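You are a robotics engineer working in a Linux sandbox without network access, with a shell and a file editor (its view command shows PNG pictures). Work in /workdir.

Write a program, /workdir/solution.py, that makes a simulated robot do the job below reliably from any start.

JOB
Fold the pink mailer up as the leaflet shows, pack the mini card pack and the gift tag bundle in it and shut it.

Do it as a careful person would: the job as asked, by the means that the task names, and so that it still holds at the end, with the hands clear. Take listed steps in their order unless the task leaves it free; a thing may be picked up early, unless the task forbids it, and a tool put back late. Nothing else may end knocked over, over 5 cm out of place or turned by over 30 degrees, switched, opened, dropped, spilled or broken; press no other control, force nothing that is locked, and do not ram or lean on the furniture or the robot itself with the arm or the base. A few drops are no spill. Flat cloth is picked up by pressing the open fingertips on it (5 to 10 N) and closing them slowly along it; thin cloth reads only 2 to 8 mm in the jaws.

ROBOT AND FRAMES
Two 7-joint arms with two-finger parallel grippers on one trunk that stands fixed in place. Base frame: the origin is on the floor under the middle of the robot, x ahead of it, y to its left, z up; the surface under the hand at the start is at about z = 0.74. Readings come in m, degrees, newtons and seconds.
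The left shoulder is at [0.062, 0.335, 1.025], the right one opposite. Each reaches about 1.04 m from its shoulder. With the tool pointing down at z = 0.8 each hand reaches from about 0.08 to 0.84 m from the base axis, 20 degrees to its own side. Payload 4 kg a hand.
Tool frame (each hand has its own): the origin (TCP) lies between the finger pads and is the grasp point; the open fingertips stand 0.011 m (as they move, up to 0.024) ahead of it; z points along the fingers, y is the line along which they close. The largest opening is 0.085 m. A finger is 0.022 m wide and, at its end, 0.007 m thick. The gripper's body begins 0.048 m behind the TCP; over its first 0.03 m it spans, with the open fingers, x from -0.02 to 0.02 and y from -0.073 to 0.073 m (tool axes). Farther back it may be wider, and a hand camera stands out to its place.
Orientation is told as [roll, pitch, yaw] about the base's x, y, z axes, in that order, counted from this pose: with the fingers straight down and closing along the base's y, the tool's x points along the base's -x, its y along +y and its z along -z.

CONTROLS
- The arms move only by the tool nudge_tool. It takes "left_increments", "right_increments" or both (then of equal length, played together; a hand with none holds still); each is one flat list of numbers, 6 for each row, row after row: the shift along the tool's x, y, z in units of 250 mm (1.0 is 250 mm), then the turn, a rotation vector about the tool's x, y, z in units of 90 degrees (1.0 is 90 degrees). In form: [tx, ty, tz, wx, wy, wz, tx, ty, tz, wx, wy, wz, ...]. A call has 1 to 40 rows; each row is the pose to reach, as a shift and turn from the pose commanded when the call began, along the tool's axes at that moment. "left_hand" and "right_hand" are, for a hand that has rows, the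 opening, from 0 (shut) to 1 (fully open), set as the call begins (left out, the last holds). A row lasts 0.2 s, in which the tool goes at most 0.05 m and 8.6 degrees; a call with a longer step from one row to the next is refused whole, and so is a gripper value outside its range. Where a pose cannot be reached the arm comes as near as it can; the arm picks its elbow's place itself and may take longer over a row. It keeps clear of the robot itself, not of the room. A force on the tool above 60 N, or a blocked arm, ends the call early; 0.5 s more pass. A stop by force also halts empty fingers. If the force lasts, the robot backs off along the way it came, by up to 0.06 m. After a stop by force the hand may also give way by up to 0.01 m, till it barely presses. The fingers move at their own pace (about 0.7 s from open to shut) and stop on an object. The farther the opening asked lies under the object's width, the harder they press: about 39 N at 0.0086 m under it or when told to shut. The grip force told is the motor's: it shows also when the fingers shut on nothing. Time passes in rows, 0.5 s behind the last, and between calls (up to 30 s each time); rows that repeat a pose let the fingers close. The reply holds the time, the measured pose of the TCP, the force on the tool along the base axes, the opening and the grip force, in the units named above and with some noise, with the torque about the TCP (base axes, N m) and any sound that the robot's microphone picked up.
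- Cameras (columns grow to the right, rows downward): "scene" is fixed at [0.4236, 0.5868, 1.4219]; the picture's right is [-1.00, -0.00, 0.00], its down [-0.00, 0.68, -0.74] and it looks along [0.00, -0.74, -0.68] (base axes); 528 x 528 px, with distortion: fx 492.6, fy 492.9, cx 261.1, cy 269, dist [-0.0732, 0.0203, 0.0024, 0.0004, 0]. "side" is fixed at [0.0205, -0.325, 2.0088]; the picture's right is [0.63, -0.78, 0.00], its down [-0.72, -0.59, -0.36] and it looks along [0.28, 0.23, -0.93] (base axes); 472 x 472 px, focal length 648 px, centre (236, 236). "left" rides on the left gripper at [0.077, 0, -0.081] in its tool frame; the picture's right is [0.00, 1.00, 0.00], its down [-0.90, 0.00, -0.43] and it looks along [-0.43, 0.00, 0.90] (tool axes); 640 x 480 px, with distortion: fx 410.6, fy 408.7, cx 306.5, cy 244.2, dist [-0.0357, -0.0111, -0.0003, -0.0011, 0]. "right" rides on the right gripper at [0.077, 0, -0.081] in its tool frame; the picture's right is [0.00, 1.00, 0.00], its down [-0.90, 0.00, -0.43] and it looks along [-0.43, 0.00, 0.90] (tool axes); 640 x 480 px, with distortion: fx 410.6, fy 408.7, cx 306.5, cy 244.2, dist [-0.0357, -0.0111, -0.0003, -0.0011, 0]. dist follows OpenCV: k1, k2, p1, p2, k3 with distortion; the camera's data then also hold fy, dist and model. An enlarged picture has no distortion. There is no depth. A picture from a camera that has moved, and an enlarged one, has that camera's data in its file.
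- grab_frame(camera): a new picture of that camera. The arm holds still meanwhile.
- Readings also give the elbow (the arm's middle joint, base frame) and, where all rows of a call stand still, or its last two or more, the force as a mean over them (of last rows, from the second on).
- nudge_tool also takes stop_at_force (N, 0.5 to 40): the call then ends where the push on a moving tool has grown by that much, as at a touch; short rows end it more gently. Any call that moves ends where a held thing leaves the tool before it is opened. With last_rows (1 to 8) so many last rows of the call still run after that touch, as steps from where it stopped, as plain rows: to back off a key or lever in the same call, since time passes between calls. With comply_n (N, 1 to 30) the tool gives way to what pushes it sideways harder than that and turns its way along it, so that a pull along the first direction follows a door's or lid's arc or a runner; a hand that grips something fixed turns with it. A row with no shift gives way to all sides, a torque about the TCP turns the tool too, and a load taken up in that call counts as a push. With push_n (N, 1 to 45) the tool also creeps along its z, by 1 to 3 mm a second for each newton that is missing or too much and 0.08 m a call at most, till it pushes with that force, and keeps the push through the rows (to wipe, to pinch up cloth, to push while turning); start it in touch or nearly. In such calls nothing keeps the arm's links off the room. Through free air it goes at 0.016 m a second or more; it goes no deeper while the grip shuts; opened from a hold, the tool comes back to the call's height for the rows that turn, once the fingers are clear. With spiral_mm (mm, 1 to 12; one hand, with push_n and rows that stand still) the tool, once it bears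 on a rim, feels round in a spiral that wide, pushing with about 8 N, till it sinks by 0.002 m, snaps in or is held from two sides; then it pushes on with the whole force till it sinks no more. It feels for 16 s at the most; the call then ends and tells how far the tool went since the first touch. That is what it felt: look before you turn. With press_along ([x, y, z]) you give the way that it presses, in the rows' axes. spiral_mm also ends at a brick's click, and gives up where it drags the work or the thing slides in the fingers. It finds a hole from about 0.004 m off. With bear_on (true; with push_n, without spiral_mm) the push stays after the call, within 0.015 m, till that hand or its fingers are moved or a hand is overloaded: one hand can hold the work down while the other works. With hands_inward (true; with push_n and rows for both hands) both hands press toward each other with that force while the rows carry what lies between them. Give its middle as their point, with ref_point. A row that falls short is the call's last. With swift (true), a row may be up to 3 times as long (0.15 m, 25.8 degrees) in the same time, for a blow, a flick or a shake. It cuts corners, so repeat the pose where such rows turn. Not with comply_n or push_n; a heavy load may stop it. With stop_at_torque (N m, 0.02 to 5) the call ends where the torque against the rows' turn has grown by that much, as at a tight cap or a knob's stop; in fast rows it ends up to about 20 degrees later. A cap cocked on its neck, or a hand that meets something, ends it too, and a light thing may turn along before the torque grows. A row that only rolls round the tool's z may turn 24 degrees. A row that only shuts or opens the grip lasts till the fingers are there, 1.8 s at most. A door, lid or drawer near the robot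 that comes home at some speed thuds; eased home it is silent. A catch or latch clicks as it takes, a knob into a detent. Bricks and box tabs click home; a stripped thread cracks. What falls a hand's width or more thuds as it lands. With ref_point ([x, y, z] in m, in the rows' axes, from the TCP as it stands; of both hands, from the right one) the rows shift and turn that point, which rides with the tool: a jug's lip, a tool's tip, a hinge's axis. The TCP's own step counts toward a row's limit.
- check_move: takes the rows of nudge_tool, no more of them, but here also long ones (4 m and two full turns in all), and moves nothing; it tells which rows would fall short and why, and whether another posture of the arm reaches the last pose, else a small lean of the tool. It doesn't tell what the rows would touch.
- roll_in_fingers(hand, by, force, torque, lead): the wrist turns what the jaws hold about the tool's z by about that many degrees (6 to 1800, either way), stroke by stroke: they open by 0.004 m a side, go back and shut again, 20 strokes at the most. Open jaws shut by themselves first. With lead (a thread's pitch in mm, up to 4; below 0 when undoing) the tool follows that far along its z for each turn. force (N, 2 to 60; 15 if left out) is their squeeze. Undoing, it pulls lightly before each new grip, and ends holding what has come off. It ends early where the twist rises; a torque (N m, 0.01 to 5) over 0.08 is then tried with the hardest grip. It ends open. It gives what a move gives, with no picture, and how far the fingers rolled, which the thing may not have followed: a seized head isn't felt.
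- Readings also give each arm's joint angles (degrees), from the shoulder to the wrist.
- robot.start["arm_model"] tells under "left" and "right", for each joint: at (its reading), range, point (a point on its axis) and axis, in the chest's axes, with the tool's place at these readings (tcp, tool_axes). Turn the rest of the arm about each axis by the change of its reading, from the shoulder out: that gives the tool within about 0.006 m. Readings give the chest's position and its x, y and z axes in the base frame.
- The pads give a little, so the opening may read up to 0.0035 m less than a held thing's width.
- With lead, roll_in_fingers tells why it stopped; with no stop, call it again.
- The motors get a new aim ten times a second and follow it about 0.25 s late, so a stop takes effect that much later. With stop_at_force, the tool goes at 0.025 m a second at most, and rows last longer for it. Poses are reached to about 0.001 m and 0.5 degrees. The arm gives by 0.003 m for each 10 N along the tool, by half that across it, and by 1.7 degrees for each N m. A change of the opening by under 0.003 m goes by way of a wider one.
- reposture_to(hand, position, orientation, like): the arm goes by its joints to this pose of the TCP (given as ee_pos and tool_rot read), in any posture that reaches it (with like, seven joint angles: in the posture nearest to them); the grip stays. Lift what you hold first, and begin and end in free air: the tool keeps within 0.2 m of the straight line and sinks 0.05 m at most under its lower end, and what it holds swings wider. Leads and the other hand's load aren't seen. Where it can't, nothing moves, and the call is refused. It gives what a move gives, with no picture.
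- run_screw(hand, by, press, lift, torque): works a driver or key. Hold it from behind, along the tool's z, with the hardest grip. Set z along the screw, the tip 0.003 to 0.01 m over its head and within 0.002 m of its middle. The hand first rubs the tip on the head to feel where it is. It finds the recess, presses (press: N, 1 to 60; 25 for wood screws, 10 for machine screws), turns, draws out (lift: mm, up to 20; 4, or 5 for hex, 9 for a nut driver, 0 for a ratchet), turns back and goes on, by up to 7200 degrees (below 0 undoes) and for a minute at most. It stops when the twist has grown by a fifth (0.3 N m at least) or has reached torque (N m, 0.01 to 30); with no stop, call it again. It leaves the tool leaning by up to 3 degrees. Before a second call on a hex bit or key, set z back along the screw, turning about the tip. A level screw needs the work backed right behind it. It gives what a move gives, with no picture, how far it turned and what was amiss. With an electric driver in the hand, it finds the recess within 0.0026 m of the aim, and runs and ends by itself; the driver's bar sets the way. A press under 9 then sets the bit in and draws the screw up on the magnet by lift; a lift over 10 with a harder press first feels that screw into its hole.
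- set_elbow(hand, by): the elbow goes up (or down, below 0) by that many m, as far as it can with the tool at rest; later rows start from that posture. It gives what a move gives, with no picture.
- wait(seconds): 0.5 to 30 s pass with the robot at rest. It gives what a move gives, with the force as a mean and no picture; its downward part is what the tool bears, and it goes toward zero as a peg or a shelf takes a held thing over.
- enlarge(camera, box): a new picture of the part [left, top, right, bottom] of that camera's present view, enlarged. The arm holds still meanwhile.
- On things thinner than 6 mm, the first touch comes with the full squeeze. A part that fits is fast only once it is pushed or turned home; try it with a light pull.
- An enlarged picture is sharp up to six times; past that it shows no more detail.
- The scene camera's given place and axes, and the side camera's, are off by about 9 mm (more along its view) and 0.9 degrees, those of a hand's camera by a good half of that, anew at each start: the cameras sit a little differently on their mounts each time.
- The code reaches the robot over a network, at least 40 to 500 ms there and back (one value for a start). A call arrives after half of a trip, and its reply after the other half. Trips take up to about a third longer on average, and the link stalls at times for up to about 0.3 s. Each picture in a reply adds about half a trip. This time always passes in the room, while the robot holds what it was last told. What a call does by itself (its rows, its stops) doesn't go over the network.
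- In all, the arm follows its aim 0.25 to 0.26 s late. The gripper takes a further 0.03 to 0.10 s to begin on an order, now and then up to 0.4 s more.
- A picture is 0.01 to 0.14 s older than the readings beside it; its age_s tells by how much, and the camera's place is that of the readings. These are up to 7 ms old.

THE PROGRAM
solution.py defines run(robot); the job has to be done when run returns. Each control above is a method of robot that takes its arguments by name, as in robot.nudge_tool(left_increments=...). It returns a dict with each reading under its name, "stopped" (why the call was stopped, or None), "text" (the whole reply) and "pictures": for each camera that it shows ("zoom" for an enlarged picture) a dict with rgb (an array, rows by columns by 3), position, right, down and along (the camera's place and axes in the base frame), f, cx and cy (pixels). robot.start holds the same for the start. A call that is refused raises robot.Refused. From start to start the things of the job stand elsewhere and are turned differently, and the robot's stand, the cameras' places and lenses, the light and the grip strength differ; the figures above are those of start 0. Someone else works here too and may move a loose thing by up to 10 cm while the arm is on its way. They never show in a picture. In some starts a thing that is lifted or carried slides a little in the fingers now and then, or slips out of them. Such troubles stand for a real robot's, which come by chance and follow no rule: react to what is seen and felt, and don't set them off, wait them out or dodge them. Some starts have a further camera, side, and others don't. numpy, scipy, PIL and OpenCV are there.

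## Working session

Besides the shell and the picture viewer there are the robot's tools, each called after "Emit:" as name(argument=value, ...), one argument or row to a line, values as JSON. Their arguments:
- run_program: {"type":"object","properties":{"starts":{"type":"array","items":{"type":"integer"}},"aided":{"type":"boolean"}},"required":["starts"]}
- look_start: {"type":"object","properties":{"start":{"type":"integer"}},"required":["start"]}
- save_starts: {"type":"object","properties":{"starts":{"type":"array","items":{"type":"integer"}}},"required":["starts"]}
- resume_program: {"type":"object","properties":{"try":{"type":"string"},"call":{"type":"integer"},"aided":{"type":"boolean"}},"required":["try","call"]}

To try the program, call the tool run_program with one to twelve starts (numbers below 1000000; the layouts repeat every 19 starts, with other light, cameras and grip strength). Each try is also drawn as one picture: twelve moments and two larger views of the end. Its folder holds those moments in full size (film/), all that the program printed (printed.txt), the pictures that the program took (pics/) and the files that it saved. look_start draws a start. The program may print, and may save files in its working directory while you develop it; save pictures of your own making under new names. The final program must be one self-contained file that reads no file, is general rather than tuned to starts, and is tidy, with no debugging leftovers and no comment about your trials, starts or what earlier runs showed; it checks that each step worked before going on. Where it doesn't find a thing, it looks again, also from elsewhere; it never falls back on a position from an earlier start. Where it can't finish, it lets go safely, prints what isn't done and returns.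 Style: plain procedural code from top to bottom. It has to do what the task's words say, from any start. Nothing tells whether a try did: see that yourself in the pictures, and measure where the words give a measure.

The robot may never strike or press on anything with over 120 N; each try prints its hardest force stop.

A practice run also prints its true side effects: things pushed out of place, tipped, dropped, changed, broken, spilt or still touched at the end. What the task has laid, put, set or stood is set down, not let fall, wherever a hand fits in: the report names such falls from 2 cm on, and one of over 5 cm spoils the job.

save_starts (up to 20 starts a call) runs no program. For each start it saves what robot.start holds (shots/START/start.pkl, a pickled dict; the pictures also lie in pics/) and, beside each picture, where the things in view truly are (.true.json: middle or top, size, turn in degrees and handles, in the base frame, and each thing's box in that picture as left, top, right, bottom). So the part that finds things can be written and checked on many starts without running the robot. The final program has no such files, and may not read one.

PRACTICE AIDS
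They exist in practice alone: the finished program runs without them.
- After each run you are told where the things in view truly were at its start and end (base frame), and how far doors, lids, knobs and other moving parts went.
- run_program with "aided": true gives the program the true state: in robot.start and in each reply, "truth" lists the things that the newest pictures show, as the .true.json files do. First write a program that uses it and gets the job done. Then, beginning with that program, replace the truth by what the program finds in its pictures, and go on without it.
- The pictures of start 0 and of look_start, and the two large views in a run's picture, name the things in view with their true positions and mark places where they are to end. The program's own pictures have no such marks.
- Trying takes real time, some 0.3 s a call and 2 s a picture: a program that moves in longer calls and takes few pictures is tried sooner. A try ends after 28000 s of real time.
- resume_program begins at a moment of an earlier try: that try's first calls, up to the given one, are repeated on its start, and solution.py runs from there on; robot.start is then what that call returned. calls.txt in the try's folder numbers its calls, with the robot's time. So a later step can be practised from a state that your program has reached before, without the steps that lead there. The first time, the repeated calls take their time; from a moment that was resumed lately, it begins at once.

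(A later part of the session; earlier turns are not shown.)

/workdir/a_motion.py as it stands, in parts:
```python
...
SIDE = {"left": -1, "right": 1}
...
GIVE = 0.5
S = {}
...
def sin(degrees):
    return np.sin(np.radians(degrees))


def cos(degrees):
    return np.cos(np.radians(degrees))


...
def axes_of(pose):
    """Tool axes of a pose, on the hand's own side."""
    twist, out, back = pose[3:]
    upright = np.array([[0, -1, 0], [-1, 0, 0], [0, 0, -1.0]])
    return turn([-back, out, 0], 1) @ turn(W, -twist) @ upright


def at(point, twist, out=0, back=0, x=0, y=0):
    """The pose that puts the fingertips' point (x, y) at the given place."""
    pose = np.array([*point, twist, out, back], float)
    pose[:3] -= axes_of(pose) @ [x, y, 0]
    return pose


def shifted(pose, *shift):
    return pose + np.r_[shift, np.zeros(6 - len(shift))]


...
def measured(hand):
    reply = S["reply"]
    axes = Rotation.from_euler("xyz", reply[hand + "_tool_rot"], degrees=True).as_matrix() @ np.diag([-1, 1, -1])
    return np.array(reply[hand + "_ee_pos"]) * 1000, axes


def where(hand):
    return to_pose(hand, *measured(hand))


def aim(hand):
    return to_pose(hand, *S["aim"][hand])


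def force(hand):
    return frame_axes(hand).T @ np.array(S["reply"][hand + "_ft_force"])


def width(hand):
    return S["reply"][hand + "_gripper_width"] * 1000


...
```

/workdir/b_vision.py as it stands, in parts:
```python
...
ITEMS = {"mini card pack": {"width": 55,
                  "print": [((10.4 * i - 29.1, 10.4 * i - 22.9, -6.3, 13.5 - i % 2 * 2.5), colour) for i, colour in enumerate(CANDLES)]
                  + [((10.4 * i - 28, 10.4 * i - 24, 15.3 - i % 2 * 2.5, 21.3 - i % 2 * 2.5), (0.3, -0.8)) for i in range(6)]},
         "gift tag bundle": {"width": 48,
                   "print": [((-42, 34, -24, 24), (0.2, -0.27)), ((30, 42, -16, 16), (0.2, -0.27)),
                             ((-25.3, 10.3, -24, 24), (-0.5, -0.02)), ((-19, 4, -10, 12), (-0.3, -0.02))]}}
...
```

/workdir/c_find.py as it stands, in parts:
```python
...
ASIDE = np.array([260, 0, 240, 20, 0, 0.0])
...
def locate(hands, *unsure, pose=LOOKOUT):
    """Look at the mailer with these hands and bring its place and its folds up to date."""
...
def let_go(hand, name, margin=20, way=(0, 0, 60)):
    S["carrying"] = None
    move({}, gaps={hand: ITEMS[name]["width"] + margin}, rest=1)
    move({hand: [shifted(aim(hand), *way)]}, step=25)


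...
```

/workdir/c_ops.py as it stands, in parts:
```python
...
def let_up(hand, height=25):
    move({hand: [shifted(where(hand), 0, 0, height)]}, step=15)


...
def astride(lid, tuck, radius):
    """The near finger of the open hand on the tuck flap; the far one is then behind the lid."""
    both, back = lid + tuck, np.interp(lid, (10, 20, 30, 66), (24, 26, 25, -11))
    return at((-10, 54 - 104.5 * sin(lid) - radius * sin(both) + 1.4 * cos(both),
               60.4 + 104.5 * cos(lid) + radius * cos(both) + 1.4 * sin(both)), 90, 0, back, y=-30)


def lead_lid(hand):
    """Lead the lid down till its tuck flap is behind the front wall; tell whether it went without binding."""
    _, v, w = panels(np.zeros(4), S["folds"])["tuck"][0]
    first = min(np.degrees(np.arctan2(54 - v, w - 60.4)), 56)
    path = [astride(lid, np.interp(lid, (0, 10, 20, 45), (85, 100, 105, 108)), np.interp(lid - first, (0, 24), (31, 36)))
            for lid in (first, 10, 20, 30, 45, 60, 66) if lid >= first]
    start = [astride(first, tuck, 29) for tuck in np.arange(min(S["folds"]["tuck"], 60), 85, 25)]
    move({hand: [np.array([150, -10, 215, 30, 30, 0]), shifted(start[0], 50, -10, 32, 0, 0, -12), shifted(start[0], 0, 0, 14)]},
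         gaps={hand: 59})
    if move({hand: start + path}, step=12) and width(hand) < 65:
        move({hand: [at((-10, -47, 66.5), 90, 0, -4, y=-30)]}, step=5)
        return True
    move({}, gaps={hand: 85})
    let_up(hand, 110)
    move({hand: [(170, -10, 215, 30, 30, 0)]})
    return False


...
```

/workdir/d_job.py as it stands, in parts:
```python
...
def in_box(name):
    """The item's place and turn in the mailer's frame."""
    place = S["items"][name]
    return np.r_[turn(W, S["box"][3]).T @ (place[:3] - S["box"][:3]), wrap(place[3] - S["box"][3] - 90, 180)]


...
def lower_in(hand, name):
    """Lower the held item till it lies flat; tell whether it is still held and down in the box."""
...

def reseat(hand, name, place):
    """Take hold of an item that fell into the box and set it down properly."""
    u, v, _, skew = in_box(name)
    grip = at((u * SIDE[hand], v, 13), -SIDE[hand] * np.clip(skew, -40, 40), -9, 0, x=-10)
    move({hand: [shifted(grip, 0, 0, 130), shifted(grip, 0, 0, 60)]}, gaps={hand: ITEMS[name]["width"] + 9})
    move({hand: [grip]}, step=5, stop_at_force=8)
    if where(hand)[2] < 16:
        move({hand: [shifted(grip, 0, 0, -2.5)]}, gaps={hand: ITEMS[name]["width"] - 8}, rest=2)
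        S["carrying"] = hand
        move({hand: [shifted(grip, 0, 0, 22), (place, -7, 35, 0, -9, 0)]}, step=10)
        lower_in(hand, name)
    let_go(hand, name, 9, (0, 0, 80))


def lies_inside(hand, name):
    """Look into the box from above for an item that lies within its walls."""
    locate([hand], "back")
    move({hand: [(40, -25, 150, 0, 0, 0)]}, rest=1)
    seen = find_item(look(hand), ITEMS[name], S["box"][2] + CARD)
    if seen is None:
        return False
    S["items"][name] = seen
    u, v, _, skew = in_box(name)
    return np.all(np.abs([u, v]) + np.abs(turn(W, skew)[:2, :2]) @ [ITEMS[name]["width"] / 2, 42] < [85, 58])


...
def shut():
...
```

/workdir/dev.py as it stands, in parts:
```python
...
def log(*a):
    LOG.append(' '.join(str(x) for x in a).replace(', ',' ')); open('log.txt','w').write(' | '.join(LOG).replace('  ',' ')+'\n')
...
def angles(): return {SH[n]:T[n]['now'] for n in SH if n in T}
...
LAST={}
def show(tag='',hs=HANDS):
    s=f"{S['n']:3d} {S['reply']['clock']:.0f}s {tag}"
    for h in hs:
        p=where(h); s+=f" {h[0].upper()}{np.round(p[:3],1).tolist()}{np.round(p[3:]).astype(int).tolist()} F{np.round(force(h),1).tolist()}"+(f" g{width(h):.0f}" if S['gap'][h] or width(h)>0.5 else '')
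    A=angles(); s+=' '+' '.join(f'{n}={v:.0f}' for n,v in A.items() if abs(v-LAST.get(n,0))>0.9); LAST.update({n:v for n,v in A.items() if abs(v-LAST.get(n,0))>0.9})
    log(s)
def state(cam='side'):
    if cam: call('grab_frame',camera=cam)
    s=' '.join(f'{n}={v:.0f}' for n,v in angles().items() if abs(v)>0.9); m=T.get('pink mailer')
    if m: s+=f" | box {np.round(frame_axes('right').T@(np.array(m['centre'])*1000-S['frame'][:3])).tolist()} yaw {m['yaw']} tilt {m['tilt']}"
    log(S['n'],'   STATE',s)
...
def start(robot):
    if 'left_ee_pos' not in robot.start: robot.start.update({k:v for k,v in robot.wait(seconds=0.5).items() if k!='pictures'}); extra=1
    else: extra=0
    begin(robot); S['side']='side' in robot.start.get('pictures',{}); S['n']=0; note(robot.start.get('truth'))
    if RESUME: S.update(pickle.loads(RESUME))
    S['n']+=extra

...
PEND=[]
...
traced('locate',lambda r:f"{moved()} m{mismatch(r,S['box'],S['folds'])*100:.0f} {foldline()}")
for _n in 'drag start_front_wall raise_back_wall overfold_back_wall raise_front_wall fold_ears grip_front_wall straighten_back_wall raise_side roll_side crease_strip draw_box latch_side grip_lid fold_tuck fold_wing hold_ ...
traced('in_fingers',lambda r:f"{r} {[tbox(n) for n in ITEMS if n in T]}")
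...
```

```bash
cd /workdir; sed -i 's/close_lid fetch_box/lead_lid close_lid fetch_box/' dev.py; cat > e.py <<'E'
def geo(tag=''):
    A=angles(); B,l,t=A.get('B',LAST.get('B')),A['lid'],A['tuck']
    th=B+l-90; ap=np.array([54+59*cos(B)-104.5*sin(th),1.4+59*sin(B)+104.5*cos(th)])
    w=where('left'); tip=(w[:3]+axes_of(w)@[0,width('left')/2*(-1 if (axes_of(w)[1,1]>0) else 1),0])[1:]
    d=np.array([-sin(th+t),cos(th+t)]); n=np.array([cos(th+t),sin(th+t)])
    log(f"B{B} l{l} t{t} along {(tip-ap)@d:.0f} off {(tip-ap)@n:.1f} F{force('left').round().tolist()} g{width('left'):.0f}")
_mv=move
def move(paths,*a,**k):
    if list(paths)==['left'] and k.get('step')==12 and FINE:
        for p in paths['left']: ok=_mv({'left':[p]},*a,**k); geo()
        return ok
    return _mv(paths,*a,**k)
FINE=True
def fold_tuck_flap(): pass
def fold_lid_wing(h): pass
def run(robot):
    start(robot); S['gap']['right']=0
    tcp,axes=measured('right'); S['aim']['right']=tcp-GIVE*np.array(S['reply']['right_ft_force']),axes; S['loaded'].add('right')
    try: shut(); log(*PEND,'DONE')
    except (Failed,robot.Refused) as e: log(*PEND,'FAILED',e); state('scene')
E
./mkr
```

```text
(no output)
```

Emit:
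resume_program(
  try="070_start211",
  call=339,
  aided=true,
)

```text
start 211: the program ran to its end; ended at 651 s after 23 calls; force stops 0; side effects: none; picture: runs/075_start211/film.png
truly, at the start (base frame, m): pink mailer middle [0.487, 0.086, 0.741], turned -74.0 degrees; mini card pack middle [0.656, 0.43, 0.749], turned 143.0 degrees; pink mailer inside top [0.491, 0.087, 0.743], turned -74.0 degrees; gift tag bundle middle [0.491, -0.33, 0.749], turned -11.0 degrees; pink mailer right inner wall middle [0.539, -0.089, 0.741], turned to 0.0 degrees (shut 90.0, open 0.0); pink mailer right wall top middle [0.53, -0.059, 0.741], turned to 0.0 degrees (shut 90.0, open 0.0); pink mailer right outer wall middle [0.52, -0.027, 0.741], turned to -0.0 degrees (shut 90.0, open 0.0); pink mailer left inner wall middle [0.436, 0.262, 0.741], turned to 0.0 degrees (shut 90.0, open 0.0); pink mailer left back ear middle [0.536, 0.214, 0.741], turned to 0.0 degrees (shut 90.0, open 0.0); pink mailer left wall top middle [0.445, 0.231, 0.741], turned to 0.0 degrees (shut 90.0, open 0.0); pink mailer right front ear middle [0.439, -0.041, 0.741], turned to -0.0 degrees (shut 90.0, open 0.0); pink mailer right back ear middle [0.597, 0.005, 0.741], turned to 0.0 degrees (shut 90.0, open 0.0); pink mailer left lid wing middle [0.619, 0.228, 0.741], turned to 0.0 degrees (shut 90.0, open 0.0); pink mailer left outer wall middle [0.454, 0.199, 0.741], turned to -0.0 degrees (shut 90.0, open 0.0); pink mailer right lid wing middle [0.674, 0.038, 0.741], turned to 0.0 degrees (shut 90.0, open 0.0); pink mailer front wall middle [0.407, 0.063, 0.741], turned to 0.0 degrees (shut 90.0, open 0.0)
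truly, at the end (base frame, m): pink mailer middle [0.468, -0.001, 0.741], turned -89.0 degrees; mini card pack middle [0.475, 0.033, 0.752], turned 1.0 degrees; pink mailer inside top [0.472, 0.0, 0.743], turned -89.0 degrees; gift tag bundle middle [0.472, -0.039, 0.752], turned -180.0 degrees; pink mailer right wall top middle [0.468, -0.086, 0.8], turned to 93.2 degrees (shut 90.0, open 0.0); pink mailer left wall top middle [0.467, 0.085, 0.8], turned to 92.3 degrees (shut 90.0, open 0.0); pink mailer right outer wall middle [0.468, -0.089, 0.771], turned to 89.5 degrees (shut 90.0, open 0.0); pink mailer left outer wall middle [0.467, 0.088, 0.771], turned to 89.5 degrees (shut 90.0, open 0.0); pink mailer right inner wall middle [0.468, -0.082, 0.771], turned to 86.1 degrees (shut 90.0, open 0.0); pink mailer right lid wing middle [0.469, -0.077, 0.777], turned to 90.1 degrees (shut 90.0, open 0.0); pink mailer right front ear middle [0.437, -0.086, 0.771], turned to 89.5 degrees (shut 90.0, open 0.0); pink mailer left inner wall middle [0.467, 0.081, 0.771], turned to 87.0 degrees (shut 90.0, open 0.0); pink mailer left lid wing middle [0.467, 0.076, 0.777], turned to 90.5 degrees (shut 90.0, open 0.0); pink mailer left front ear middle [0.435, 0.084, 0.771], turned to 89.4 degrees (shut 90.0, open 0.0); pink mailer lid middle [0.468, -0.001, 0.798], turned to 91.2 degrees (shut 90.0, open 0.0); pink mailer back wall middle [0.521, 0.0, 0.771], turned to 91.3 degrees (shut 90.0, open 0.0)
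truly, parts that move: pink mailer right inner wall turns from 90 (shut) to 0 (open) degrees: 0 at the start, 0 to 86.1 on the way, 86.1 at the end; pink mailer right wall top turns from 90 (shut) to 0 (open) degrees: 0 at the start, 0 to 94.2 on the way, 93.2 at the end; pink mailer right outer wall turns from 90 (shut) to 0 (open) degrees: -0 at the start, -0 to 90.4 on the way, 89.5 at the end; pink mailer left inner wall turns from 90 (shut) to 0 (open) degrees: 0 at the start, 0 to 87 on the way, 87 at the end; pink mailer left back ear turns from 90 (shut) to 0 (open) degrees: 0 at the start, 0 to 0 on the way, 0 at the end; pink mailer left wall top turns from 90 (shut) to 0 (open) degrees: 0 at the start, 0 to 92.7 on the way, 92.3 at the end; pink mailer right front ear turns from 90 (shut) to 0 (open) degrees: -0 at the start, -0 to 90.1 on the way, 89.5 at the end; pink mailer right back ear turns from 90 (shut) to 0 (open) degrees: 0 at the start, 0 to 90.1 on the way, 89.5 at the end
```

```bash
cd /workdir; cat runs/075*/log.txt | tr '|' '\n'
```

```text
>@341 box[467 1 -89] err[0.3 1.1 -0.2] m5 F=88 B=88 tuck=50 
 B87.7 l-0.6 t50.2 along 28 off 5.5 F[0.0 -0.0 0.0] g59 
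 B87.7 l3.7 t57.4 along 21 off 2.2 F[1.0 -0.0 2.0] g59 
 B87.7 l4.8 t69.6 along 21 off 1.0 F[-1.0 1.0 2.0] g59 
 B87.8 l18.8 t87.0 along 21 off 0.4 F[-2.0 -1.0 5.0] g60 
 B87.8 l30.3 t95.2 along 22 off 0.3 F[1.0 -1.0 5.0] g60 
 B87.8 l40.5 t97.4 along 22 off 0.6 F[0.0 -1.0 4.0] g60 
 B87.8 l54.9 t98.1 along 23 off 0.6 F[0.0 -4.0 4.0] g60 
 B87.8 l69.5 t100.3 along 23 off 0.5 F[-1.0 -5.0 3.0] g60 
 B87.8 l74.9 t99.6 along 23 off 0.5 F[0.0 -5.0 1.0] g60 
 leli.l clli.l press_lid@357 True 
 >@362 box[468 1 -89] err[0.1 1.3 0.5] m5 B=90 lid=87/91 tuck=88 
 DONE
```

```bash
cd /workdir; python3 - <<'E'
s=open('c_ops.py').read()
s=s.replace('''    path = [astride(lid, np.interp(lid, (0, 10, 20, 45), (85, 100, 105, 108)), np.interp(lid - first, (0, 24), (31, 36)))
            for lid in (first, 10, 20, 30, 45, 60, 66) if lid >= first]
    start = [astride(first, tuck, 29) for tuck in np.arange(min(S["folds"]["tuck"], 60), 85, 25)]
''','''    start = [astride(first, tuck, 36) for tuck in np.arange(min(S["folds"]["tuck"], 60), 85, 25)]
    path = [astride(lid, np.interp(lid, (0, 10, 20, 45), (85, 100, 105, 108)), 32)
            for lid in (first, 10, 20, 30, 45, 60, 66) if lid >= first]
''')
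open('c_ops.py','w').write(s)
E
./mkr
```

```text
(no output)
```

Emit:
resume_program(
  try="070_start211",
  call=339,
  aided=true,
)

```text
start 211: the program ran to its end; ended at 650 s after 23 calls; force stops 0; side effects: none; picture: runs/076_start211/film.png
truly, at the start (base frame, m): pink mailer middle [0.487, 0.086, 0.741], turned -74.0 degrees; mini card pack middle [0.656, 0.43, 0.749], turned 143.0 degrees; pink mailer inside top [0.491, 0.087, 0.743], turned -74.0 degrees; gift tag bundle middle [0.491, -0.33, 0.749], turned -11.0 degrees; pink mailer right inner wall middle [0.539, -0.089, 0.741], turned to 0.0 degrees (shut 90.0, open 0.0); pink mailer right wall top middle [0.53, -0.059, 0.741], turned to 0.0 degrees (shut 90.0, open 0.0); pink mailer right outer wall middle [0.52, -0.027, 0.741], turned to -0.0 degrees (shut 90.0, open 0.0); pink mailer left inner wall middle [0.436, 0.262, 0.741], turned to 0.0 degrees (shut 90.0, open 0.0); pink mailer left back ear middle [0.536, 0.214, 0.741], turned to 0.0 degrees (shut 90.0, open 0.0); pink mailer left wall top middle [0.445, 0.231, 0.741], turned to 0.0 degrees (shut 90.0, open 0.0); pink mailer right front ear middle [0.439, -0.041, 0.741], turned to -0.0 degrees (shut 90.0, open 0.0); pink mailer right back ear middle [0.597, 0.005, 0.741], turned to 0.0 degrees (shut 90.0, open 0.0); pink mailer left lid wing middle [0.619, 0.228, 0.741], turned to 0.0 degrees (shut 90.0, open 0.0); pink mailer left outer wall middle [0.454, 0.199, 0.741], turned to -0.0 degrees (shut 90.0, open 0.0); pink mailer right lid wing middle [0.674, 0.038, 0.741], turned to 0.0 degrees (shut 90.0, open 0.0); pink mailer front wall middle [0.407, 0.063, 0.741], turned to 0.0 degrees (shut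 90.0, open 0.0)
truly, at the end (base frame, m): pink mailer middle [0.467, 0.0, 0.741], turned -89.0 degrees; mini card pack middle [0.475, 0.033, 0.752], turned 1.0 degrees; pink mailer inside top [0.471, 0.0, 0.743], turned -89.0 degrees; gift tag bundle middle [0.472, -0.039, 0.752], turned -180.0 degrees; pink mailer right wall top middle [0.468, -0.086, 0.8], turned to 93.1 degrees (shut 90.0, open 0.0); pink mailer left wall top middle [0.466, 0.085, 0.8], turned to 92.6 degrees (shut 90.0, open 0.0); pink mailer right outer wall middle [0.468, -0.089, 0.771], turned to 89.5 degrees (shut 90.0, open 0.0); pink mailer left outer wall middle [0.466, 0.088, 0.771], turned to 89.5 degrees (shut 90.0, open 0.0); pink mailer right inner wall middle [0.468, -0.082, 0.771], turned to 86.2 degrees (shut 90.0, open 0.0); pink mailer right lid wing middle [0.469, -0.077, 0.777], turned to 90.1 degrees (shut 90.0, open 0.0); pink mailer right front ear middle [0.437, -0.086, 0.771], turned to 89.5 degrees (shut 90.0, open 0.0); pink mailer left inner wall middle [0.466, 0.081, 0.771], turned to 86.7 degrees (shut 90.0, open 0.0); pink mailer left lid wing middle [0.467, 0.076, 0.777], turned to 90.5 degrees (shut 90.0, open 0.0); pink mailer left front ear middle [0.435, 0.084, 0.771], turned to 89.4 degrees (shut 90.0, open 0.0); pink mailer lid middle [0.468, 0.0, 0.798], turned to 91.2 degrees (shut 90.0, open 0.0); pink mailer back wall middle [0.521, 0.0, 0.771], turned to 91.3 degrees (shut 90.0, open 0.0)
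truly, parts that move: pink mailer right inner wall turns from 90 (shut) to 0 (open) degrees: 0 at the start, 0 to 86.2 on the way, 86.2 at the end; pink mailer right wall top turns from 90 (shut) to 0 (open) degrees: 0 at the start, 0 to 94.2 on the way, 93.1 at the end; pink mailer right outer wall turns from 90 (shut) to 0 (open) degrees: -0 at the start, -0 to 90.4 on the way, 89.5 at the end; pink mailer left inner wall turns from 90 (shut) to 0 (open) degrees: 0 at the start, 0 to 86.7 on the way, 86.7 at the end; pink mailer left back ear turns from 90 (shut) to 0 (open) degrees: 0 at the start, 0 to 0 on the way, 0 at the end; pink mailer left wall top turns from 90 (shut) to 0 (open) degrees: 0 at the start, 0 to 92.7 on the way, 92.6 at the end; pink mailer right front ear turns from 90 (shut) to 0 (open) degrees: -0 at the start, -0 to 90.1 on the way, 89.5 at the end; pink mailer right back ear turns from 90 (shut) to 0 (open) degrees: 0 at the start, 0 to 90.1 on the way, 89.5 at the end
```

```bash
cd /workdir; cat runs/076*/log.txt | tr '|' '\n'
```

```text
>@341 box[467 1 -89] err[0.2 1.1 -0.2] m5 F=88 B=88 tuck=49 
 B87.7 l-0.8 t50.2 along 35 off 3.6 F[-0.0 -0.0 -1.0] g59 
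 B87.7 l3.5 t61.5 along 28 off 1.8 F[0.0 1.0 2.0] g59 
 B87.7 l2.5 t75.4 along 25 off 1.1 F[-0.0 -0.0 3.0] g59 
 B87.7 l15.1 t92.3 along 26 off 0.2 F[-2.0 0.0 4.0] g59 
 B87.8 l25.1 t98.4 along 27 off 0.4 F[2.0 -1.0 5.0] g60 
 B87.8 l35.0 t100.6 along 27 off 0.3 F[0.0 -2.0 3.0] g60 
 B87.8 l48.9 t102.7 along 29 off 0.8 F[-2.0 -3.0 2.0] g60 
 B87.8 l61.8 t103.2 along 32 off 0.6 F[-1.0 -2.0 1.0] g60 
 B87.8 l67.0 t104.1 along 34 off 0.7 F[-1.0 -3.0 1.0] g60 
 leli.l clli.l press_lid@357 True 
 >@362 box[468 1 -89] err[0.9 1.2 0.3] m5 B=90 lid=87/91 tuck=88 
 DONE
```

```bash
cd /workdir; python3 - <<'E'
s=open('e.py').read()
s=s.replace("FINE=True\n",'''FINE=False; N=[0]
_as=astride; _ll=lead_lid
def astride(lid,tuck,radius): return _as(lid,tuck,radius+(24 if N[0]==1 and lid<5 else 0))
def lead_lid(hand):
    global FINE
    N[0]+=1; FINE=N[0]==3
    if N[0]==2:
        P=lambda a:at((-10,54-70*sin(a)+1.4*cos(a),60.4+70*cos(a)+1.4*sin(a)),90,0,np.interp(a,(0,60),(24,0)),y=-7)
        move({hand:[np.array([150,-10,235,30,30,0]),shifted(P(-12),50,0,110),shifted(P(-12),0,0,90)]},gaps={hand:0})
        move({hand:[P(a) for a in(-12,0,20,40,60,75,82)]},step=20); show('forced',[hand]); let_up(hand,100); move({hand:[(170,-10,215,30,30,0)]}); return False
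    r=_ll(hand); show(f'lead {r}'); return r
''')
open('e.py','w').write(s)
E
./mkr
```

```text
(no output)
```

Emit:
resume_program(
  try="070_start211",
  call=339,
  aided=true,
)

```text
start 211: the program ran to its end; ended at 711 s after 49 calls; force stops 0; side effects: none; picture: runs/077_start211/film.png
truly, at the start (base frame, m): pink mailer middle [0.487, 0.086, 0.741], turned -74.0 degrees; mini card pack middle [0.656, 0.43, 0.749], turned 143.0 degrees; pink mailer inside top [0.491, 0.087, 0.743], turned -74.0 degrees; gift tag bundle middle [0.491, -0.33, 0.749], turned -11.0 degrees; pink mailer right inner wall middle [0.539, -0.089, 0.741], turned to 0.0 degrees (shut 90.0, open 0.0); pink mailer right wall top middle [0.53, -0.059, 0.741], turned to 0.0 degrees (shut 90.0, open 0.0); pink mailer right outer wall middle [0.52, -0.027, 0.741], turned to -0.0 degrees (shut 90.0, open 0.0); pink mailer left inner wall middle [0.436, 0.262, 0.741], turned to 0.0 degrees (shut 90.0, open 0.0); pink mailer left back ear middle [0.536, 0.214, 0.741], turned to 0.0 degrees (shut 90.0, open 0.0); pink mailer left wall top middle [0.445, 0.231, 0.741], turned to 0.0 degrees (shut 90.0, open 0.0); pink mailer right front ear middle [0.439, -0.041, 0.741], turned to -0.0 degrees (shut 90.0, open 0.0); pink mailer right back ear middle [0.597, 0.005, 0.741], turned to 0.0 degrees (shut 90.0, open 0.0); pink mailer left lid wing middle [0.619, 0.228, 0.741], turned to 0.0 degrees (shut 90.0, open 0.0); pink mailer left outer wall middle [0.454, 0.199, 0.741], turned to -0.0 degrees (shut 90.0, open 0.0); pink mailer right lid wing middle [0.674, 0.038, 0.741], turned to 0.0 degrees (shut 90.0, open 0.0); pink mailer front wall middle [0.407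, 0.063, 0.741], turned to 0.0 degrees (shut 90.0, open 0.0)
truly, at the end (base frame, m): pink mailer middle [0.467, 0.001, 0.741], turned -89.0 degrees; mini card pack middle [0.474, 0.035, 0.752], turned 1.0 degrees; pink mailer inside top [0.471, 0.001, 0.743], turned -89.0 degrees; gift tag bundle middle [0.471, -0.037, 0.752], turned -180.0 degrees; pink mailer right wall top middle [0.467, -0.084, 0.8], turned to 93.7 degrees (shut 90.0, open 0.0); pink mailer left wall top middle [0.466, 0.087, 0.8], turned to 92.3 degrees (shut 90.0, open 0.0); pink mailer right outer wall middle [0.468, -0.087, 0.771], turned to 89.5 degrees (shut 90.0, open 0.0); pink mailer left outer wall middle [0.466, 0.09, 0.771], turned to 89.5 degrees (shut 90.0, open 0.0); pink mailer right inner wall middle [0.467, -0.08, 0.771], turned to 85.5 degrees (shut 90.0, open 0.0); pink mailer left inner wall middle [0.466, 0.083, 0.771], turned to 87.0 degrees (shut 90.0, open 0.0); pink mailer right lid wing middle [0.468, -0.076, 0.777], turned to 90.2 degrees (shut 90.0, open 0.0); pink mailer left lid wing middle [0.466, 0.078, 0.777], turned to 90.4 degrees (shut 90.0, open 0.0); pink mailer left front ear middle [0.434, 0.086, 0.771], turned to 89.4 degrees (shut 90.0, open 0.0); pink mailer right front ear middle [0.436, -0.084, 0.771], turned to 89.4 degrees (shut 90.0, open 0.0); pink mailer lid middle [0.467, 0.001, 0.798], turned to 91.2 degrees (shut 90.0, open 0.0); pink mailer back wall middle [0.52, 0.002, 0.771], turned to 91.3 degrees (shut 90.0, open 0.0)
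truly, parts that move: pink mailer right inner wall turns from 90 (shut) to 0 (open) degrees: 0 at the start, 0 to 86.2 on the way, 85.5 at the end; pink mailer right wall top turns from 90 (shut) to 0 (open) degrees: 0 at the start, 0 to 94.7 on the way, 93.7 at the end; pink mailer right outer wall turns from 90 (shut) to 0 (open) degrees: -0 at the start, -0 to 90.4 on the way, 89.5 at the end; pink mailer left inner wall turns from 90 (shut) to 0 (open) degrees: 0 at the start, 0 to 87 on the way, 87 at the end; pink mailer left back ear turns from 90 (shut) to 0 (open) degrees: 0 at the start, 0 to 89.5 on the way, 89.5 at the end; pink mailer left wall top turns from 90 (shut) to 0 (open) degrees: 0 at the start, 0 to 92.7 on the way, 92.3 at the end; pink mailer right front ear turns from 90 (shut) to 0 (open) degrees: -0 at the start, -0 to 90.1 on the way, 89.4 at the end; pink mailer right back ear turns from 90 (shut) to 0 (open) degrees: 0 at the start, 0 to 90.1 on the way, 90.1 at the end
```

```bash
cd /workdir; cat runs/077*/log.txt | tr '|' '\n'
```

```text
>@341 box[467 1 -89] err[0.2 1.1 -0.2] m5 F=88 B=88 tuck=49 
 346 632s lead False L[170.9 -9.2 215.8][30 30 0] F[-0.3 -0.3 -0.4] g85 R[81.3 -0.5 72.3][89 83 1] F[2.7 2.1 33.5] F=87 B=91 lid=18 tuck=51 Lt=92 Lw=90 Rfe=90 Rbe=90 Ro=90 Rt=94 Ri=86 Rw=90 
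 leli.l >@351 box[468 0 -89] err[0.3 1.1 0.2] m4 B=91 lid=18 
 hosiwa.r >@356 box[467 1 -89] err[-0.3 1.1 0.0] m5 tuck=52 
  ! 357 ['left hand out of reach approached as far as the arm can: row 14 (row 14: joint 6 at its end (1 is at the shoulder); short by 0.011 m and 2.0 degrees)'] 
 358 660s forced L[-11.5 -7.8 74.0][90 0 0] F[0.6 0.7 1.7] lid=78 Li=87 
 >@365 m3 lid=40 tuck=48/50 
 hosiwa.r >@370 box[467 2 -89] err[-0.5 1.3 0.0] m4 tuck=51 
 B91.3 l38.8 t50.3 along 34 off 1.4 F[-0.0 0.0 -0.0] g59 
 B91.3 l43.6 t65.3 along 27 off 0.9 F[0.0 -1.0 2.0] g60 
 B90.9 l42.6 t100.9 along 27 off 0.5 F[0.0 -4.0 4.0] g60 
 B90.8 l47.0 t101.9 along 26 off 0.8 F[-0.0 -5.0 2.0] g60 
 B90.5 l62.4 t106.2 along 27 off 0.8 F[-0.0 -3.0 2.0] g60 
 B90.5 l68.6 t106.1 along 27 off 0.8 F[0.0 -4.0 2.0] g60 
 378 694s lead True L[-11.4 -16.3 72.0][90 0 -5] F[0.1 -3.8 7.4] g62 R[82.7 0.1 72.2][89 83 0] F[2.4 2.5 34.4] B=90 lid=70 tuck=107 
 leli.l clli.l press_lid@383 True 
 >@388 box[467 2 -89] err[-0.2 1.0 0.2] m5 lid=91 tuck=85 
 DONE
```

```bash
cd /workdir; python3 - <<'E'
s=open('d_job.py').read()
i=s.index('def reseat('); j=s.index('def lies_inside(')
s=s[:i]+'''def reseat(hand, name, place):
    """Take hold of an item that fell into the box and set it down properly."""
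    u, v, _, skew = in_box(name)
    for aside, along in ((0, -10), (2, 6), (2, -24), (-2, -10)):
        grip = at((u * SIDE[hand] + aside, v, 13), -SIDE[hand] * np.clip(skew, -40, 40), -9, 0, x=along)
        move({hand: [np.r_[grip[:2], max(aim(hand)[2], 45), grip[3:]], shifted(grip, 0, 0, 30)]},
             gaps={hand: ITEMS[name]["width"] + 7}, step=20)
        move({hand: [grip]}, step=5, stop_at_force=8)
        if where(hand)[2] < 16:
            move({hand: [shifted(grip, 0, 0, -2.5)]}, gaps={hand: ITEMS[name]["width"] - 8}, rest=2)
            S["carrying"] = hand
            move({hand: [shifted(grip, 0, 0, 22), at((place, 3, 35), 0, -9, 0, x=along)]}, step=10)
            lower_in(hand, name)
            break
        let_up(hand, 20)
    let_go(hand, name, 9, (0, 0, 80))


'''+s[j:]
open('d_job.py','w').write(s)
E
cat > e.py <<'E'
def run(robot):
    start(robot); S['verbose']=True
    reseat('right','gift tag bundle',38); S['verbose']=False; lies_inside('right','gift tag bundle'); log(*PEND,'DONE')
E
./mk 069_start3 321
```

```text
/workdir/runs/069_start3
```

Emit:
resume_program(
  try="069_start3",
  call=321,
  aided=true,
)

```text
start 3: the program ran to its end; ended at 618 s after 18 calls; force stops 0; side effects: order tags was dropped, not set down; gift tag bundle was let fall 6 cm into its place; picture: runs/078_start3/film.png
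truly, at the start (base frame, m): pink mailer middle [0.478, -0.097, 0.741], turned -58.0 degrees; mini card pack middle [0.358, 0.314, 0.749], turned -133.0 degrees; pink mailer inside top [0.482, -0.095, 0.743], turned -58.0 degrees; gift tag bundle middle [0.46, -0.333, 0.749], turned -111.0 degrees; pink mailer left lid wing middle [0.565, 0.076, 0.741], turned to 0.0 degrees (shut 90.0, open 0.0); pink mailer left back ear middle [0.489, 0.039, 0.741], turned to 0.0 degrees (shut 90.0, open 0.0); pink mailer lid middle [0.618, -0.008, 0.741], turned to -0.0 degrees (shut 90.0, open 0.0); pink mailer back wall middle [0.549, -0.052, 0.741], turned to -0.0 degrees (shut 90.0, open 0.0); pink mailer left outer wall middle [0.415, 0.003, 0.741], turned to -0.0 degrees (shut 90.0, open 0.0); pink mailer left wall top middle [0.397, 0.031, 0.741], turned to 0.0 degrees (shut 90.0, open 0.0); pink mailer left inner wall middle [0.38, 0.058, 0.741], turned to 0.0 degrees (shut 90.0, open 0.0); pink mailer tuck flap middle [0.684, 0.034, 0.741], turned to -0.0 degrees (shut 90.0, open 0.0); pink mailer right front ear middle [0.467, -0.232, 0.741], turned to -0.0 degrees (shut 90.0, open 0.0); pink mailer right outer wall middle [0.542, -0.196, 0.741], turned to -0.0 degrees (shut 90.0, open 0.0); pink mailer right wall top middle [0.559, -0.224, 0.741], turned to 0.0 degrees (shut 90.0, open 0.0); pink mailer right inner wall middle [0.577, -0.251, 0.741], turned to 0.0 degrees (shut 90.0, open 0.0)
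truly, at the end (base frame, m): pink mailer middle [0.468, -0.128, 0.741], turned -91.0 degrees; mini card pack middle [0.47, -0.091, 0.752], turned 0.0 degrees; pink mailer inside top [0.472, -0.128, 0.743], turned -91.0 degrees; gift tag bundle middle [0.466, -0.161, 0.752], turned -19.0 degrees; pink mailer tuck flap middle [0.538, -0.129, 0.93], turned to 0.0 degrees (shut 90.0, open 0.0); pink mailer lid middle [0.532, -0.129, 0.853], turned to 0.4 degrees (shut 90.0, open 0.0); pink mailer right wall top middle [0.466, -0.213, 0.8], turned to 93.2 degrees (shut 90.0, open 0.0); pink mailer right lid wing middle [0.529, -0.228, 0.853], turned to 2.7 degrees (shut 90.0, open 0.0); pink mailer right front ear middle [0.435, -0.213, 0.771], turned to 89.4 degrees (shut 90.0, open 0.0); pink mailer front wall middle [0.412, -0.127, 0.771], turned to 87.0 degrees (shut 90.0, open 0.0); pink mailer right inner wall middle [0.467, -0.209, 0.771], turned to 86.1 degrees (shut 90.0, open 0.0); pink mailer right outer wall middle [0.466, -0.217, 0.771], turned to 89.5 degrees (shut 90.0, open 0.0); pink mailer right back ear middle [0.499, -0.214, 0.772], turned to 89.4 degrees (shut 90.0, open 0.0); pink mailer back wall middle [0.524, -0.129, 0.771], turned to 84.7 degrees (shut 90.0, open 0.0); pink mailer left wall top middle [0.469, -0.043, 0.8], turned to 90.6 degrees (shut 90.0, open 0.0); pink mailer left lid wing middle [0.533, -0.03, 0.853], turned to 1.3 degrees (shut 90.0, open 0.0)
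truly, parts that move: pink mailer left lid wing turns from 90 (shut) to 0 (open) degrees: 0 at the start, 0 to 1.3 on the way, 1.3 at the end; pink mailer left back ear turns from 90 (shut) to 0 (open) degrees: 0 at the start, 0 to 89.4 on the way, 89.4 at the end; pink mailer lid turns from 90 (shut) to 0 (open) degrees: -0 at the start, -0 to 0.5 on the way, 0.4 at the end; pink mailer back wall turns from 90 (shut) to 0 (open) degrees: -0 at the start, -0 to 84.7 on the way, 84.7 at the end; pink mailer left outer wall turns from 90 (shut) to 0 (open) degrees: -0 at the start, -0 to 89.5 on the way, 89.5 at the end; pink mailer left wall top turns from 90 (shut) to 0 (open) degrees: 0 at the start, 0 to 90.6 on the way, 90.6 at the end; pink mailer left inner wall turns from 90 (shut) to 0 (open) degrees: 0 at the start, 0 to 88.7 on the way, 88.7 at the end; pink mailer tuck flap turns from 90 (shut) to 0 (open) degrees: -0 at the start, -0 to -0 on the way, 0 at the end
```

```bash
cd /workdir; cat runs/078*/log.txt | tr '|' '\n'
```

```text
322 592s R[30.0 -10.1 43.2][19 -9 0] F[-0.4 -0.1 0.3] g55 F=87 B=85 Lfe=89 Lt=91 Li=89 Rfe=89 Rbe=89 Ro=90 Rt=93 Ri=86 Rw=3 
 323 595s R[29.1 -10.8 20.4][19 -9 0] F[0.2 -0.6 2.4] g55 Lo=90 
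 324 596s R[28.7 -10.8 41.7][19 -9 0] F[0.0 -0.5 -0.1] g55 
 325 597s R[37.0 4.4 42.7][19 -9 0] F[-0.4 -0.4 -0.2] g55 
 326 600s R[35.8 4.9 20.9][18 -9 0] F[0.2 0.3 -0.6] g55 
 327 601s R[37.1 4.7 41.5][18 -9 0] F[0.9 -0.4 -0.4] g55 
 328 602s R[27.5 -23.6 42.3][18 -9 0] F[0.0 -0.3 -0.1] g55 
 329 604s R[26.7 -22.8 24.3][19 -9 0] F[1.0 1.0 2.6] g56 
 330 605s R[28.0 -23.1 44.8][18 -9 0] F[0.2 0.7 -0.3] g55 
 331 606s R[27.3 -10.8 42.8][18 -9 0] F[-0.0 0.1 0.3] g55 
 332 609s R[24.4 -9.5 24.7][18 -9 0] F[0.6 -2.5 1.7] g56 
 333 610s R[24.5 -10.9 45.2][18 -9 0] F[-0.1 0.3 -0.6] g55 
 334 611s R[25.3 -10.2 45.8][18 -9 0] F[0.1 0.0 -0.3] g57 
 335 613s R[23.6 -9.7 125.3][18 -9 0] F[1.6 0.3 0.8] g57 Lw=1 
 re.r >@337 box[467 -126 -91] err[-1.4 1.7 0.1] m3 F=87 B=85 
 lies_inside@339 True [([-36 3 21 -89] [-35 3 21 -89 0]) ([35 -2 21 72] [35 0 21 72 0])] 
 DONE
```

```bash
cd /workdir; sed -i 's/((0, -10), (2, 6), (2, -24), (-2, -10))/((0, -10), (2, 0), (-2, -10))/' d_job.py; cat > e.py <<'E'
def run(robot):
    start(robot); hand='right'; name='gift tag bundle'
    locate(['left'],'back'); move({'left':[ASIDE]})
    move({hand: [(170, -7, aim(hand)[2], 0, 0, 0),(165,-7,92,0,0,0),(41,-7,92,0,-11,0)]}, step=30)
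    let_go(hand,name,9,(0,0,80)); lies_inside(hand,name); S['verbose']=True
    reseat(hand,name,38); S['verbose']=False; lies_inside(hand,name); log(*PEND,'DONE')
E
./mk 069_start3 311
```

```text
/workdir/runs/069_start3
```

Emit:
resume_program(
  try="069_start3",
  call=311,
  aided=true,
)

```text
start 3: the program ran to its end; ended at 618 s after 31 calls; force stops 0; side effects: order tags was dropped, not set down; gift tag bundle was let fall 8 cm into its place; picture: runs/079_start3/film.png
truly, at the start (base frame, m): pink mailer middle [0.478, -0.097, 0.741], turned -58.0 degrees; mini card pack middle [0.358, 0.314, 0.749], turned -133.0 degrees; pink mailer inside top [0.482, -0.095, 0.743], turned -58.0 degrees; gift tag bundle middle [0.46, -0.333, 0.749], turned -111.0 degrees; pink mailer left lid wing middle [0.565, 0.076, 0.741], turned to 0.0 degrees (shut 90.0, open 0.0); pink mailer left back ear middle [0.489, 0.039, 0.741], turned to 0.0 degrees (shut 90.0, open 0.0); pink mailer lid middle [0.618, -0.008, 0.741], turned to -0.0 degrees (shut 90.0, open 0.0); pink mailer back wall middle [0.549, -0.052, 0.741], turned to -0.0 degrees (shut 90.0, open 0.0); pink mailer left outer wall middle [0.415, 0.003, 0.741], turned to -0.0 degrees (shut 90.0, open 0.0); pink mailer left wall top middle [0.397, 0.031, 0.741], turned to 0.0 degrees (shut 90.0, open 0.0); pink mailer left inner wall middle [0.38, 0.058, 0.741], turned to 0.0 degrees (shut 90.0, open 0.0); pink mailer tuck flap middle [0.684, 0.034, 0.741], turned to -0.0 degrees (shut 90.0, open 0.0); pink mailer right front ear middle [0.467, -0.232, 0.741], turned to -0.0 degrees (shut 90.0, open 0.0); pink mailer right outer wall middle [0.542, -0.196, 0.741], turned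 to -0.0 degrees (shut 90.0, open 0.0); pink mailer right wall top middle [0.559, -0.224, 0.741], turned to 0.0 degrees (shut 90.0, open 0.0); pink mailer right inner wall middle [0.577, -0.251, 0.741], turned to 0.0 degrees (shut 90.0, open 0.0)
truly, at the end (base frame, m): pink mailer middle [0.474, -0.227, 0.741], turned -87.0 degrees; mini card pack middle [0.428, 0.264, 0.749], turned -161.0 degrees; pink mailer inside top [0.478, -0.227, 0.743], turned -87.0 degrees; gift tag bundle middle [0.475, -0.272, 0.752], turned 1.0 degrees; pink mailer tuck flap middle [0.545, -0.223, 0.93], turned to 0.0 degrees (shut 90.0, open 0.0); pink mailer lid middle [0.538, -0.224, 0.853], turned to 0.1 degrees (shut 90.0, open 0.0); pink mailer right wall top middle [0.479, -0.313, 0.8], turned to 93.3 degrees (shut 90.0, open 0.0); pink mailer right lid wing middle [0.542, -0.322, 0.853], turned to 2.7 degrees (shut 90.0, open 0.0); pink mailer right front ear middle [0.447, -0.314, 0.771], turned to 89.4 degrees (shut 90.0, open 0.0); pink mailer front wall middle [0.418, -0.231, 0.771], turned to 87.0 degrees (shut 90.0, open 0.0); pink mailer right inner wall middle [0.478, -0.309, 0.771], turned to 86.0 degrees (shut 90.0, open 0.0); pink mailer right outer wall middle [0.479, -0.316, 0.771], turned to 89.5 degrees (shut 90.0, open 0.0); pink mailer right back ear middle [0.512, -0.311, 0.772], turned to 89.4 degrees (shut 90.0, open 0.0); pink mailer back wall middle [0.53, -0.224, 0.771], turned to 84.8 degrees (shut 90.0, open 0.0); pink mailer left wall top middle [0.469, -0.142, 0.8], turned to 90.9 degrees (shut 90.0, open 0.0); pink mailer left lid wing middle [0.532, -0.125, 0.853], turned to 1.2 degrees (shut 90.0, open 0.0)
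truly, parts that move: pink mailer left lid wing turns from 90 (shut) to 0 (open) degrees: 0 at the start, 0 to 1.3 on the way, 1.2 at the end; pink mailer left back ear turns from 90 (shut) to 0 (open) degrees: 0 at the start, 0 to 91.1 on the way, 89.4 at the end; pink mailer lid turns from 90 (shut) to 0 (open) degrees: -0 at the start, -0 to 0.5 on the way, 0.1 at the end; pink mailer back wall turns from 90 (shut) to 0 (open) degrees: -0 at the start, -0 to 84.8 on the way, 84.8 at the end; pink mailer left outer wall turns from 90 (shut) to 0 (open) degrees: -0 at the start, -0 to 90.5 on the way, 89.5 at the end; pink mailer left wall top turns from 90 (shut) to 0 (open) degrees: 0 at the start, 0 to 91.2 on the way, 90.9 at the end; pink mailer left inner wall turns from 90 (shut) to 0 (open) degrees: 0 at the start, 0 to 88.7 on the way, 88.4 at the end; pink mailer tuck flap turns from 90 (shut) to 0 (open) degrees: -0 at the start, -0 to -0 on the way, 0 at the end
```

```bash
cd /workdir; cat runs/079*/log.txt | tr '|' '\n'
```

```text
>@317 box[473 -224 -87] err[-1.0 0.3 -0.1] m6 F=87 B=85 
 >@323 box[473 -223 -88] err[-0.8 1.7 -0.2] m4 
 lies_inside@325 True [([46 -2 21 89] [46 0 21 89 0])] 
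 326 596s R[46.8 -13.6 48.5][1 -10 0] F[-2.0 -1.7 12.7] g57 F=87 B=85 Lfe=89 Lt=91 Li=88 Rfe=89 Rbe=89 Ro=90 Rt=94 Ri=86 Rw=3 
 327 598s R[47.1 -13.0 46.9][1 -10 0] F[0.4 -0.4 -0.3] g55 
 328 599s R[48.3 -13.7 68.2][1 -9 0] F[-0.8 0.4 -0.1] g55 
 329 600s R[48.5 -2.0 47.3][1 -9 0] F[-2.5 -0.4 7.5] g56 
 330 602s R[48.5 -1.5 47.4][1 -9 0] F[-0.3 -1.9 3.8] g56 Lo=90 
 331 603s R[48.7 -3.0 68.5][1 -8 0] F[0.4 -0.3 -0.1] g55 
 332 604s R[43.8 -12.5 42.7][1 -9 0] F[-0.3 -0.3 0.0] g55 
 333 607s R[43.2 -12.1 15.1][1 -9 0] F[0.1 -1.3 7.1] g56 
 334 608s R[45.1 -10.8 15.9][1 -10 0] F[2.0 1.5 13.4] g42 
  ! 335 ['stopped in row 2 (right hand): the held thing left the tool; the commanded pose is now the measured one'] 
 335 609s R[43.9 -10.7 16.7][1 -10 0] F[-0.3 -2.1 1.0] g40 
 336 610s R[43.8 -10.2 16.7][1 -10 0] F[-0.7 -0.1 1.5] g40 
 337 612s R[44.2 -10.4 16.6][1 -10 0] F[-0.9 -0.1 0.3] g58 
 338 613s R[43.2 -10.9 95.9][1 -10 0] F[0.2 0.3 -0.5] g58 
 re.r >@340 box[473 -226 -87] err[-1.2 1.4 -0.4] m4 
 lies_inside@342 True [([45 -2 21 89] [46 0 21 88 0])] 
 DONE
```

```bash
cd /workdir; sed -i 's/(41,-7,92,0,-11,0)/(34,-7,92,0,-11,0)/' e.py; ./mk 069_start3 311
```

```text
/workdir/runs/069_start3
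```

Emit:
resume_program(
  try="069_start3",
  call=311,
  aided=true,
)

```text
start 3: the program ran to its end; ended at 611 s after 25 calls; force stops 0; side effects: order tags was dropped, not set down; gift tag bundle was let fall 8 cm into its place; picture: runs/080_start3/film.png
truly, at the start (base frame, m): pink mailer middle [0.478, -0.097, 0.741], turned -58.0 degrees; mini card pack middle [0.358, 0.314, 0.749], turned -133.0 degrees; pink mailer inside top [0.482, -0.095, 0.743], turned -58.0 degrees; gift tag bundle middle [0.46, -0.333, 0.749], turned -111.0 degrees; pink mailer left lid wing middle [0.565, 0.076, 0.741], turned to 0.0 degrees (shut 90.0, open 0.0); pink mailer left back ear middle [0.489, 0.039, 0.741], turned to 0.0 degrees (shut 90.0, open 0.0); pink mailer lid middle [0.618, -0.008, 0.741], turned to -0.0 degrees (shut 90.0, open 0.0); pink mailer back wall middle [0.549, -0.052, 0.741], turned to -0.0 degrees (shut 90.0, open 0.0); pink mailer left outer wall middle [0.415, 0.003, 0.741], turned to -0.0 degrees (shut 90.0, open 0.0); pink mailer left wall top middle [0.397, 0.031, 0.741], turned to 0.0 degrees (shut 90.0, open 0.0); pink mailer left inner wall middle [0.38, 0.058, 0.741], turned to 0.0 degrees (shut 90.0, open 0.0); pink mailer tuck flap middle [0.684, 0.034, 0.741], turned to -0.0 degrees (shut 90.0, open 0.0); pink mailer right front ear middle [0.467, -0.232, 0.741], turned to -0.0 degrees (shut 90.0, open 0.0); pink mailer right outer wall middle [0.542, -0.196, 0.741], turned to -0.0 degrees (shut 90.0, open 0.0); pink mailer right wall top middle [0.559, -0.224, 0.741], turned to 0.0 degrees (shut 90.0, open 0.0); pink mailer right inner wall middle [0.577, -0.251, 0.741], turned to 0.0 degrees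 (shut 90.0, open 0.0)
truly, at the end (base frame, m): pink mailer middle [0.474, -0.225, 0.741], turned -87.0 degrees; mini card pack middle [0.428, 0.264, 0.749], turned -161.0 degrees; pink mailer inside top [0.478, -0.225, 0.743], turned -87.0 degrees; gift tag bundle middle [0.48, -0.261, 0.752], turned 3.0 degrees; pink mailer tuck flap middle [0.545, -0.221, 0.93], turned to 0.0 degrees (shut 90.0, open 0.0); pink mailer lid middle [0.538, -0.222, 0.853], turned to 0.2 degrees (shut 90.0, open 0.0); pink mailer right wall top middle [0.478, -0.31, 0.8], turned to 93.2 degrees (shut 90.0, open 0.0); pink mailer right lid wing middle [0.542, -0.32, 0.853], turned to 2.7 degrees (shut 90.0, open 0.0); pink mailer right front ear middle [0.447, -0.311, 0.771], turned to 89.4 degrees (shut 90.0, open 0.0); pink mailer front wall middle [0.419, -0.227, 0.771], turned to 87.0 degrees (shut 90.0, open 0.0); pink mailer right inner wall middle [0.478, -0.306, 0.771], turned to 86.1 degrees (shut 90.0, open 0.0); pink mailer right outer wall middle [0.478, -0.313, 0.771], turned to 89.5 degrees (shut 90.0, open 0.0); pink mailer right back ear middle [0.511, -0.308, 0.772], turned to 89.4 degrees (shut 90.0, open 0.0); pink mailer back wall middle [0.531, -0.222, 0.771], turned to 84.7 degrees (shut 90.0, open 0.0); pink mailer left wall top middle [0.471, -0.14, 0.8], turned to 90.9 degrees (shut 90.0, open 0.0); pink mailer left lid wing middle [0.533, -0.123, 0.853], turned to 1.2 degrees (shut 90.0, open 0.0)
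truly, parts that move: pink mailer left lid wing turns from 90 (shut) to 0 (open) degrees: 0 at the start, 0 to 1.3 on the way, 1.2 at the end; pink mailer left back ear turns from 90 (shut) to 0 (open) degrees: 0 at the start, 0 to 0 on the way, 0 at the end; pink mailer lid turns from 90 (shut) to 0 (open) degrees: -0 at the start, -0 to 0.3 on the way, 0.2 at the end; pink mailer back wall turns from 90 (shut) to 0 (open) degrees: -0 at the start, -0 to 84.7 on the way, 84.7 at the end; pink mailer left outer wall turns from 90 (shut) to 0 (open) degrees: -0 at the start, -0 to 89.5 on the way, 89.5 at the end; pink mailer left wall top turns from 90 (shut) to 0 (open) degrees: 0 at the start, 0 to 90.9 on the way, 90.9 at the end; pink mailer left inner wall turns from 90 (shut) to 0 (open) degrees: 0 at the start, 0 to 88.4 on the way, 88.4 at the end; pink mailer tuck flap turns from 90 (shut) to 0 (open) degrees: -0 at the start, -0 to -0 on the way, 0 at the end
```

```bash
cd /workdir; cat runs/080*/log.txt | tr '|' '\n'
```

```text
>@317 box[473 -224 -87] m6 F=87 B=85 
 >@323 box[473 -223 -88] err[-0.6 1.4 -0.2] m4 
 lies_inside@325 True [([39 -2 21 88] [39 0 21 88 0])] 
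 326 596s R[40.1 -13.9 43.3][2 -9 0] F[-0.4 0.2 0.3] g55 F=87 B=85 Lfe=89 Lt=91 Li=88 Rfe=89 Rbe=89 Ro=90 Rt=93 Ri=86 Rw=3 
 327 598s R[40.1 -13.8 13.3][2 -9 0] F[-0.3 0.1 -0.1] g55 Lo=90 
 328 600s R[40.2 -13.8 11.2][2 -9 0] F[-0.1 -0.5 1.3] g49 
 329 602s R[39.8 -8.8 35.2][0 -9 0] F[-0.1 -0.6 0.0] g49 
 330 604s R[38.7 -8.3 11.4][0 -9 0] F[0.7 -0.4 0.6] g49 
 331 605s R[38.8 -8.8 11.4][0 -9 0] F[0.0 0.2 -0.3] g57 
 332 606s R[38.9 -7.6 91.4][0 -9 0] F[-1.4 1.1 -0.2] g57 
 re.r >@334 box[473 -223 -88] err[-0.5 1.7 -0.2] m4 
 lies_inside@336 True [([39 3 21 -90] [38 5 21 -89 0])] 
 DONE
```

```bash
cd /workdir; sed -i 's/move({hand: \[shifted(grip, 0, 0, 22), at((place, 3, 35), 0, -9, 0, x=along)\]}, step=10)/move({hand: [shifted(grip, 0, 0, 22), at((place, 3, 60), 0, -12, 0, x=along), at((place, 3, 105), 0, -12, 0, x=along)]}, step=20)/' d_job.py; grep -n "place, 3" d_job.py; ./mk 069_start3 311
```

```text
175:            move({hand: [shifted(grip, 0, 0, 22), at((place, 3, 60), 0, -12, 0, x=along), at((place, 3, 105), 0, -12, 0, x=along)]}, step=20)
/workdir/runs/069_start3
```

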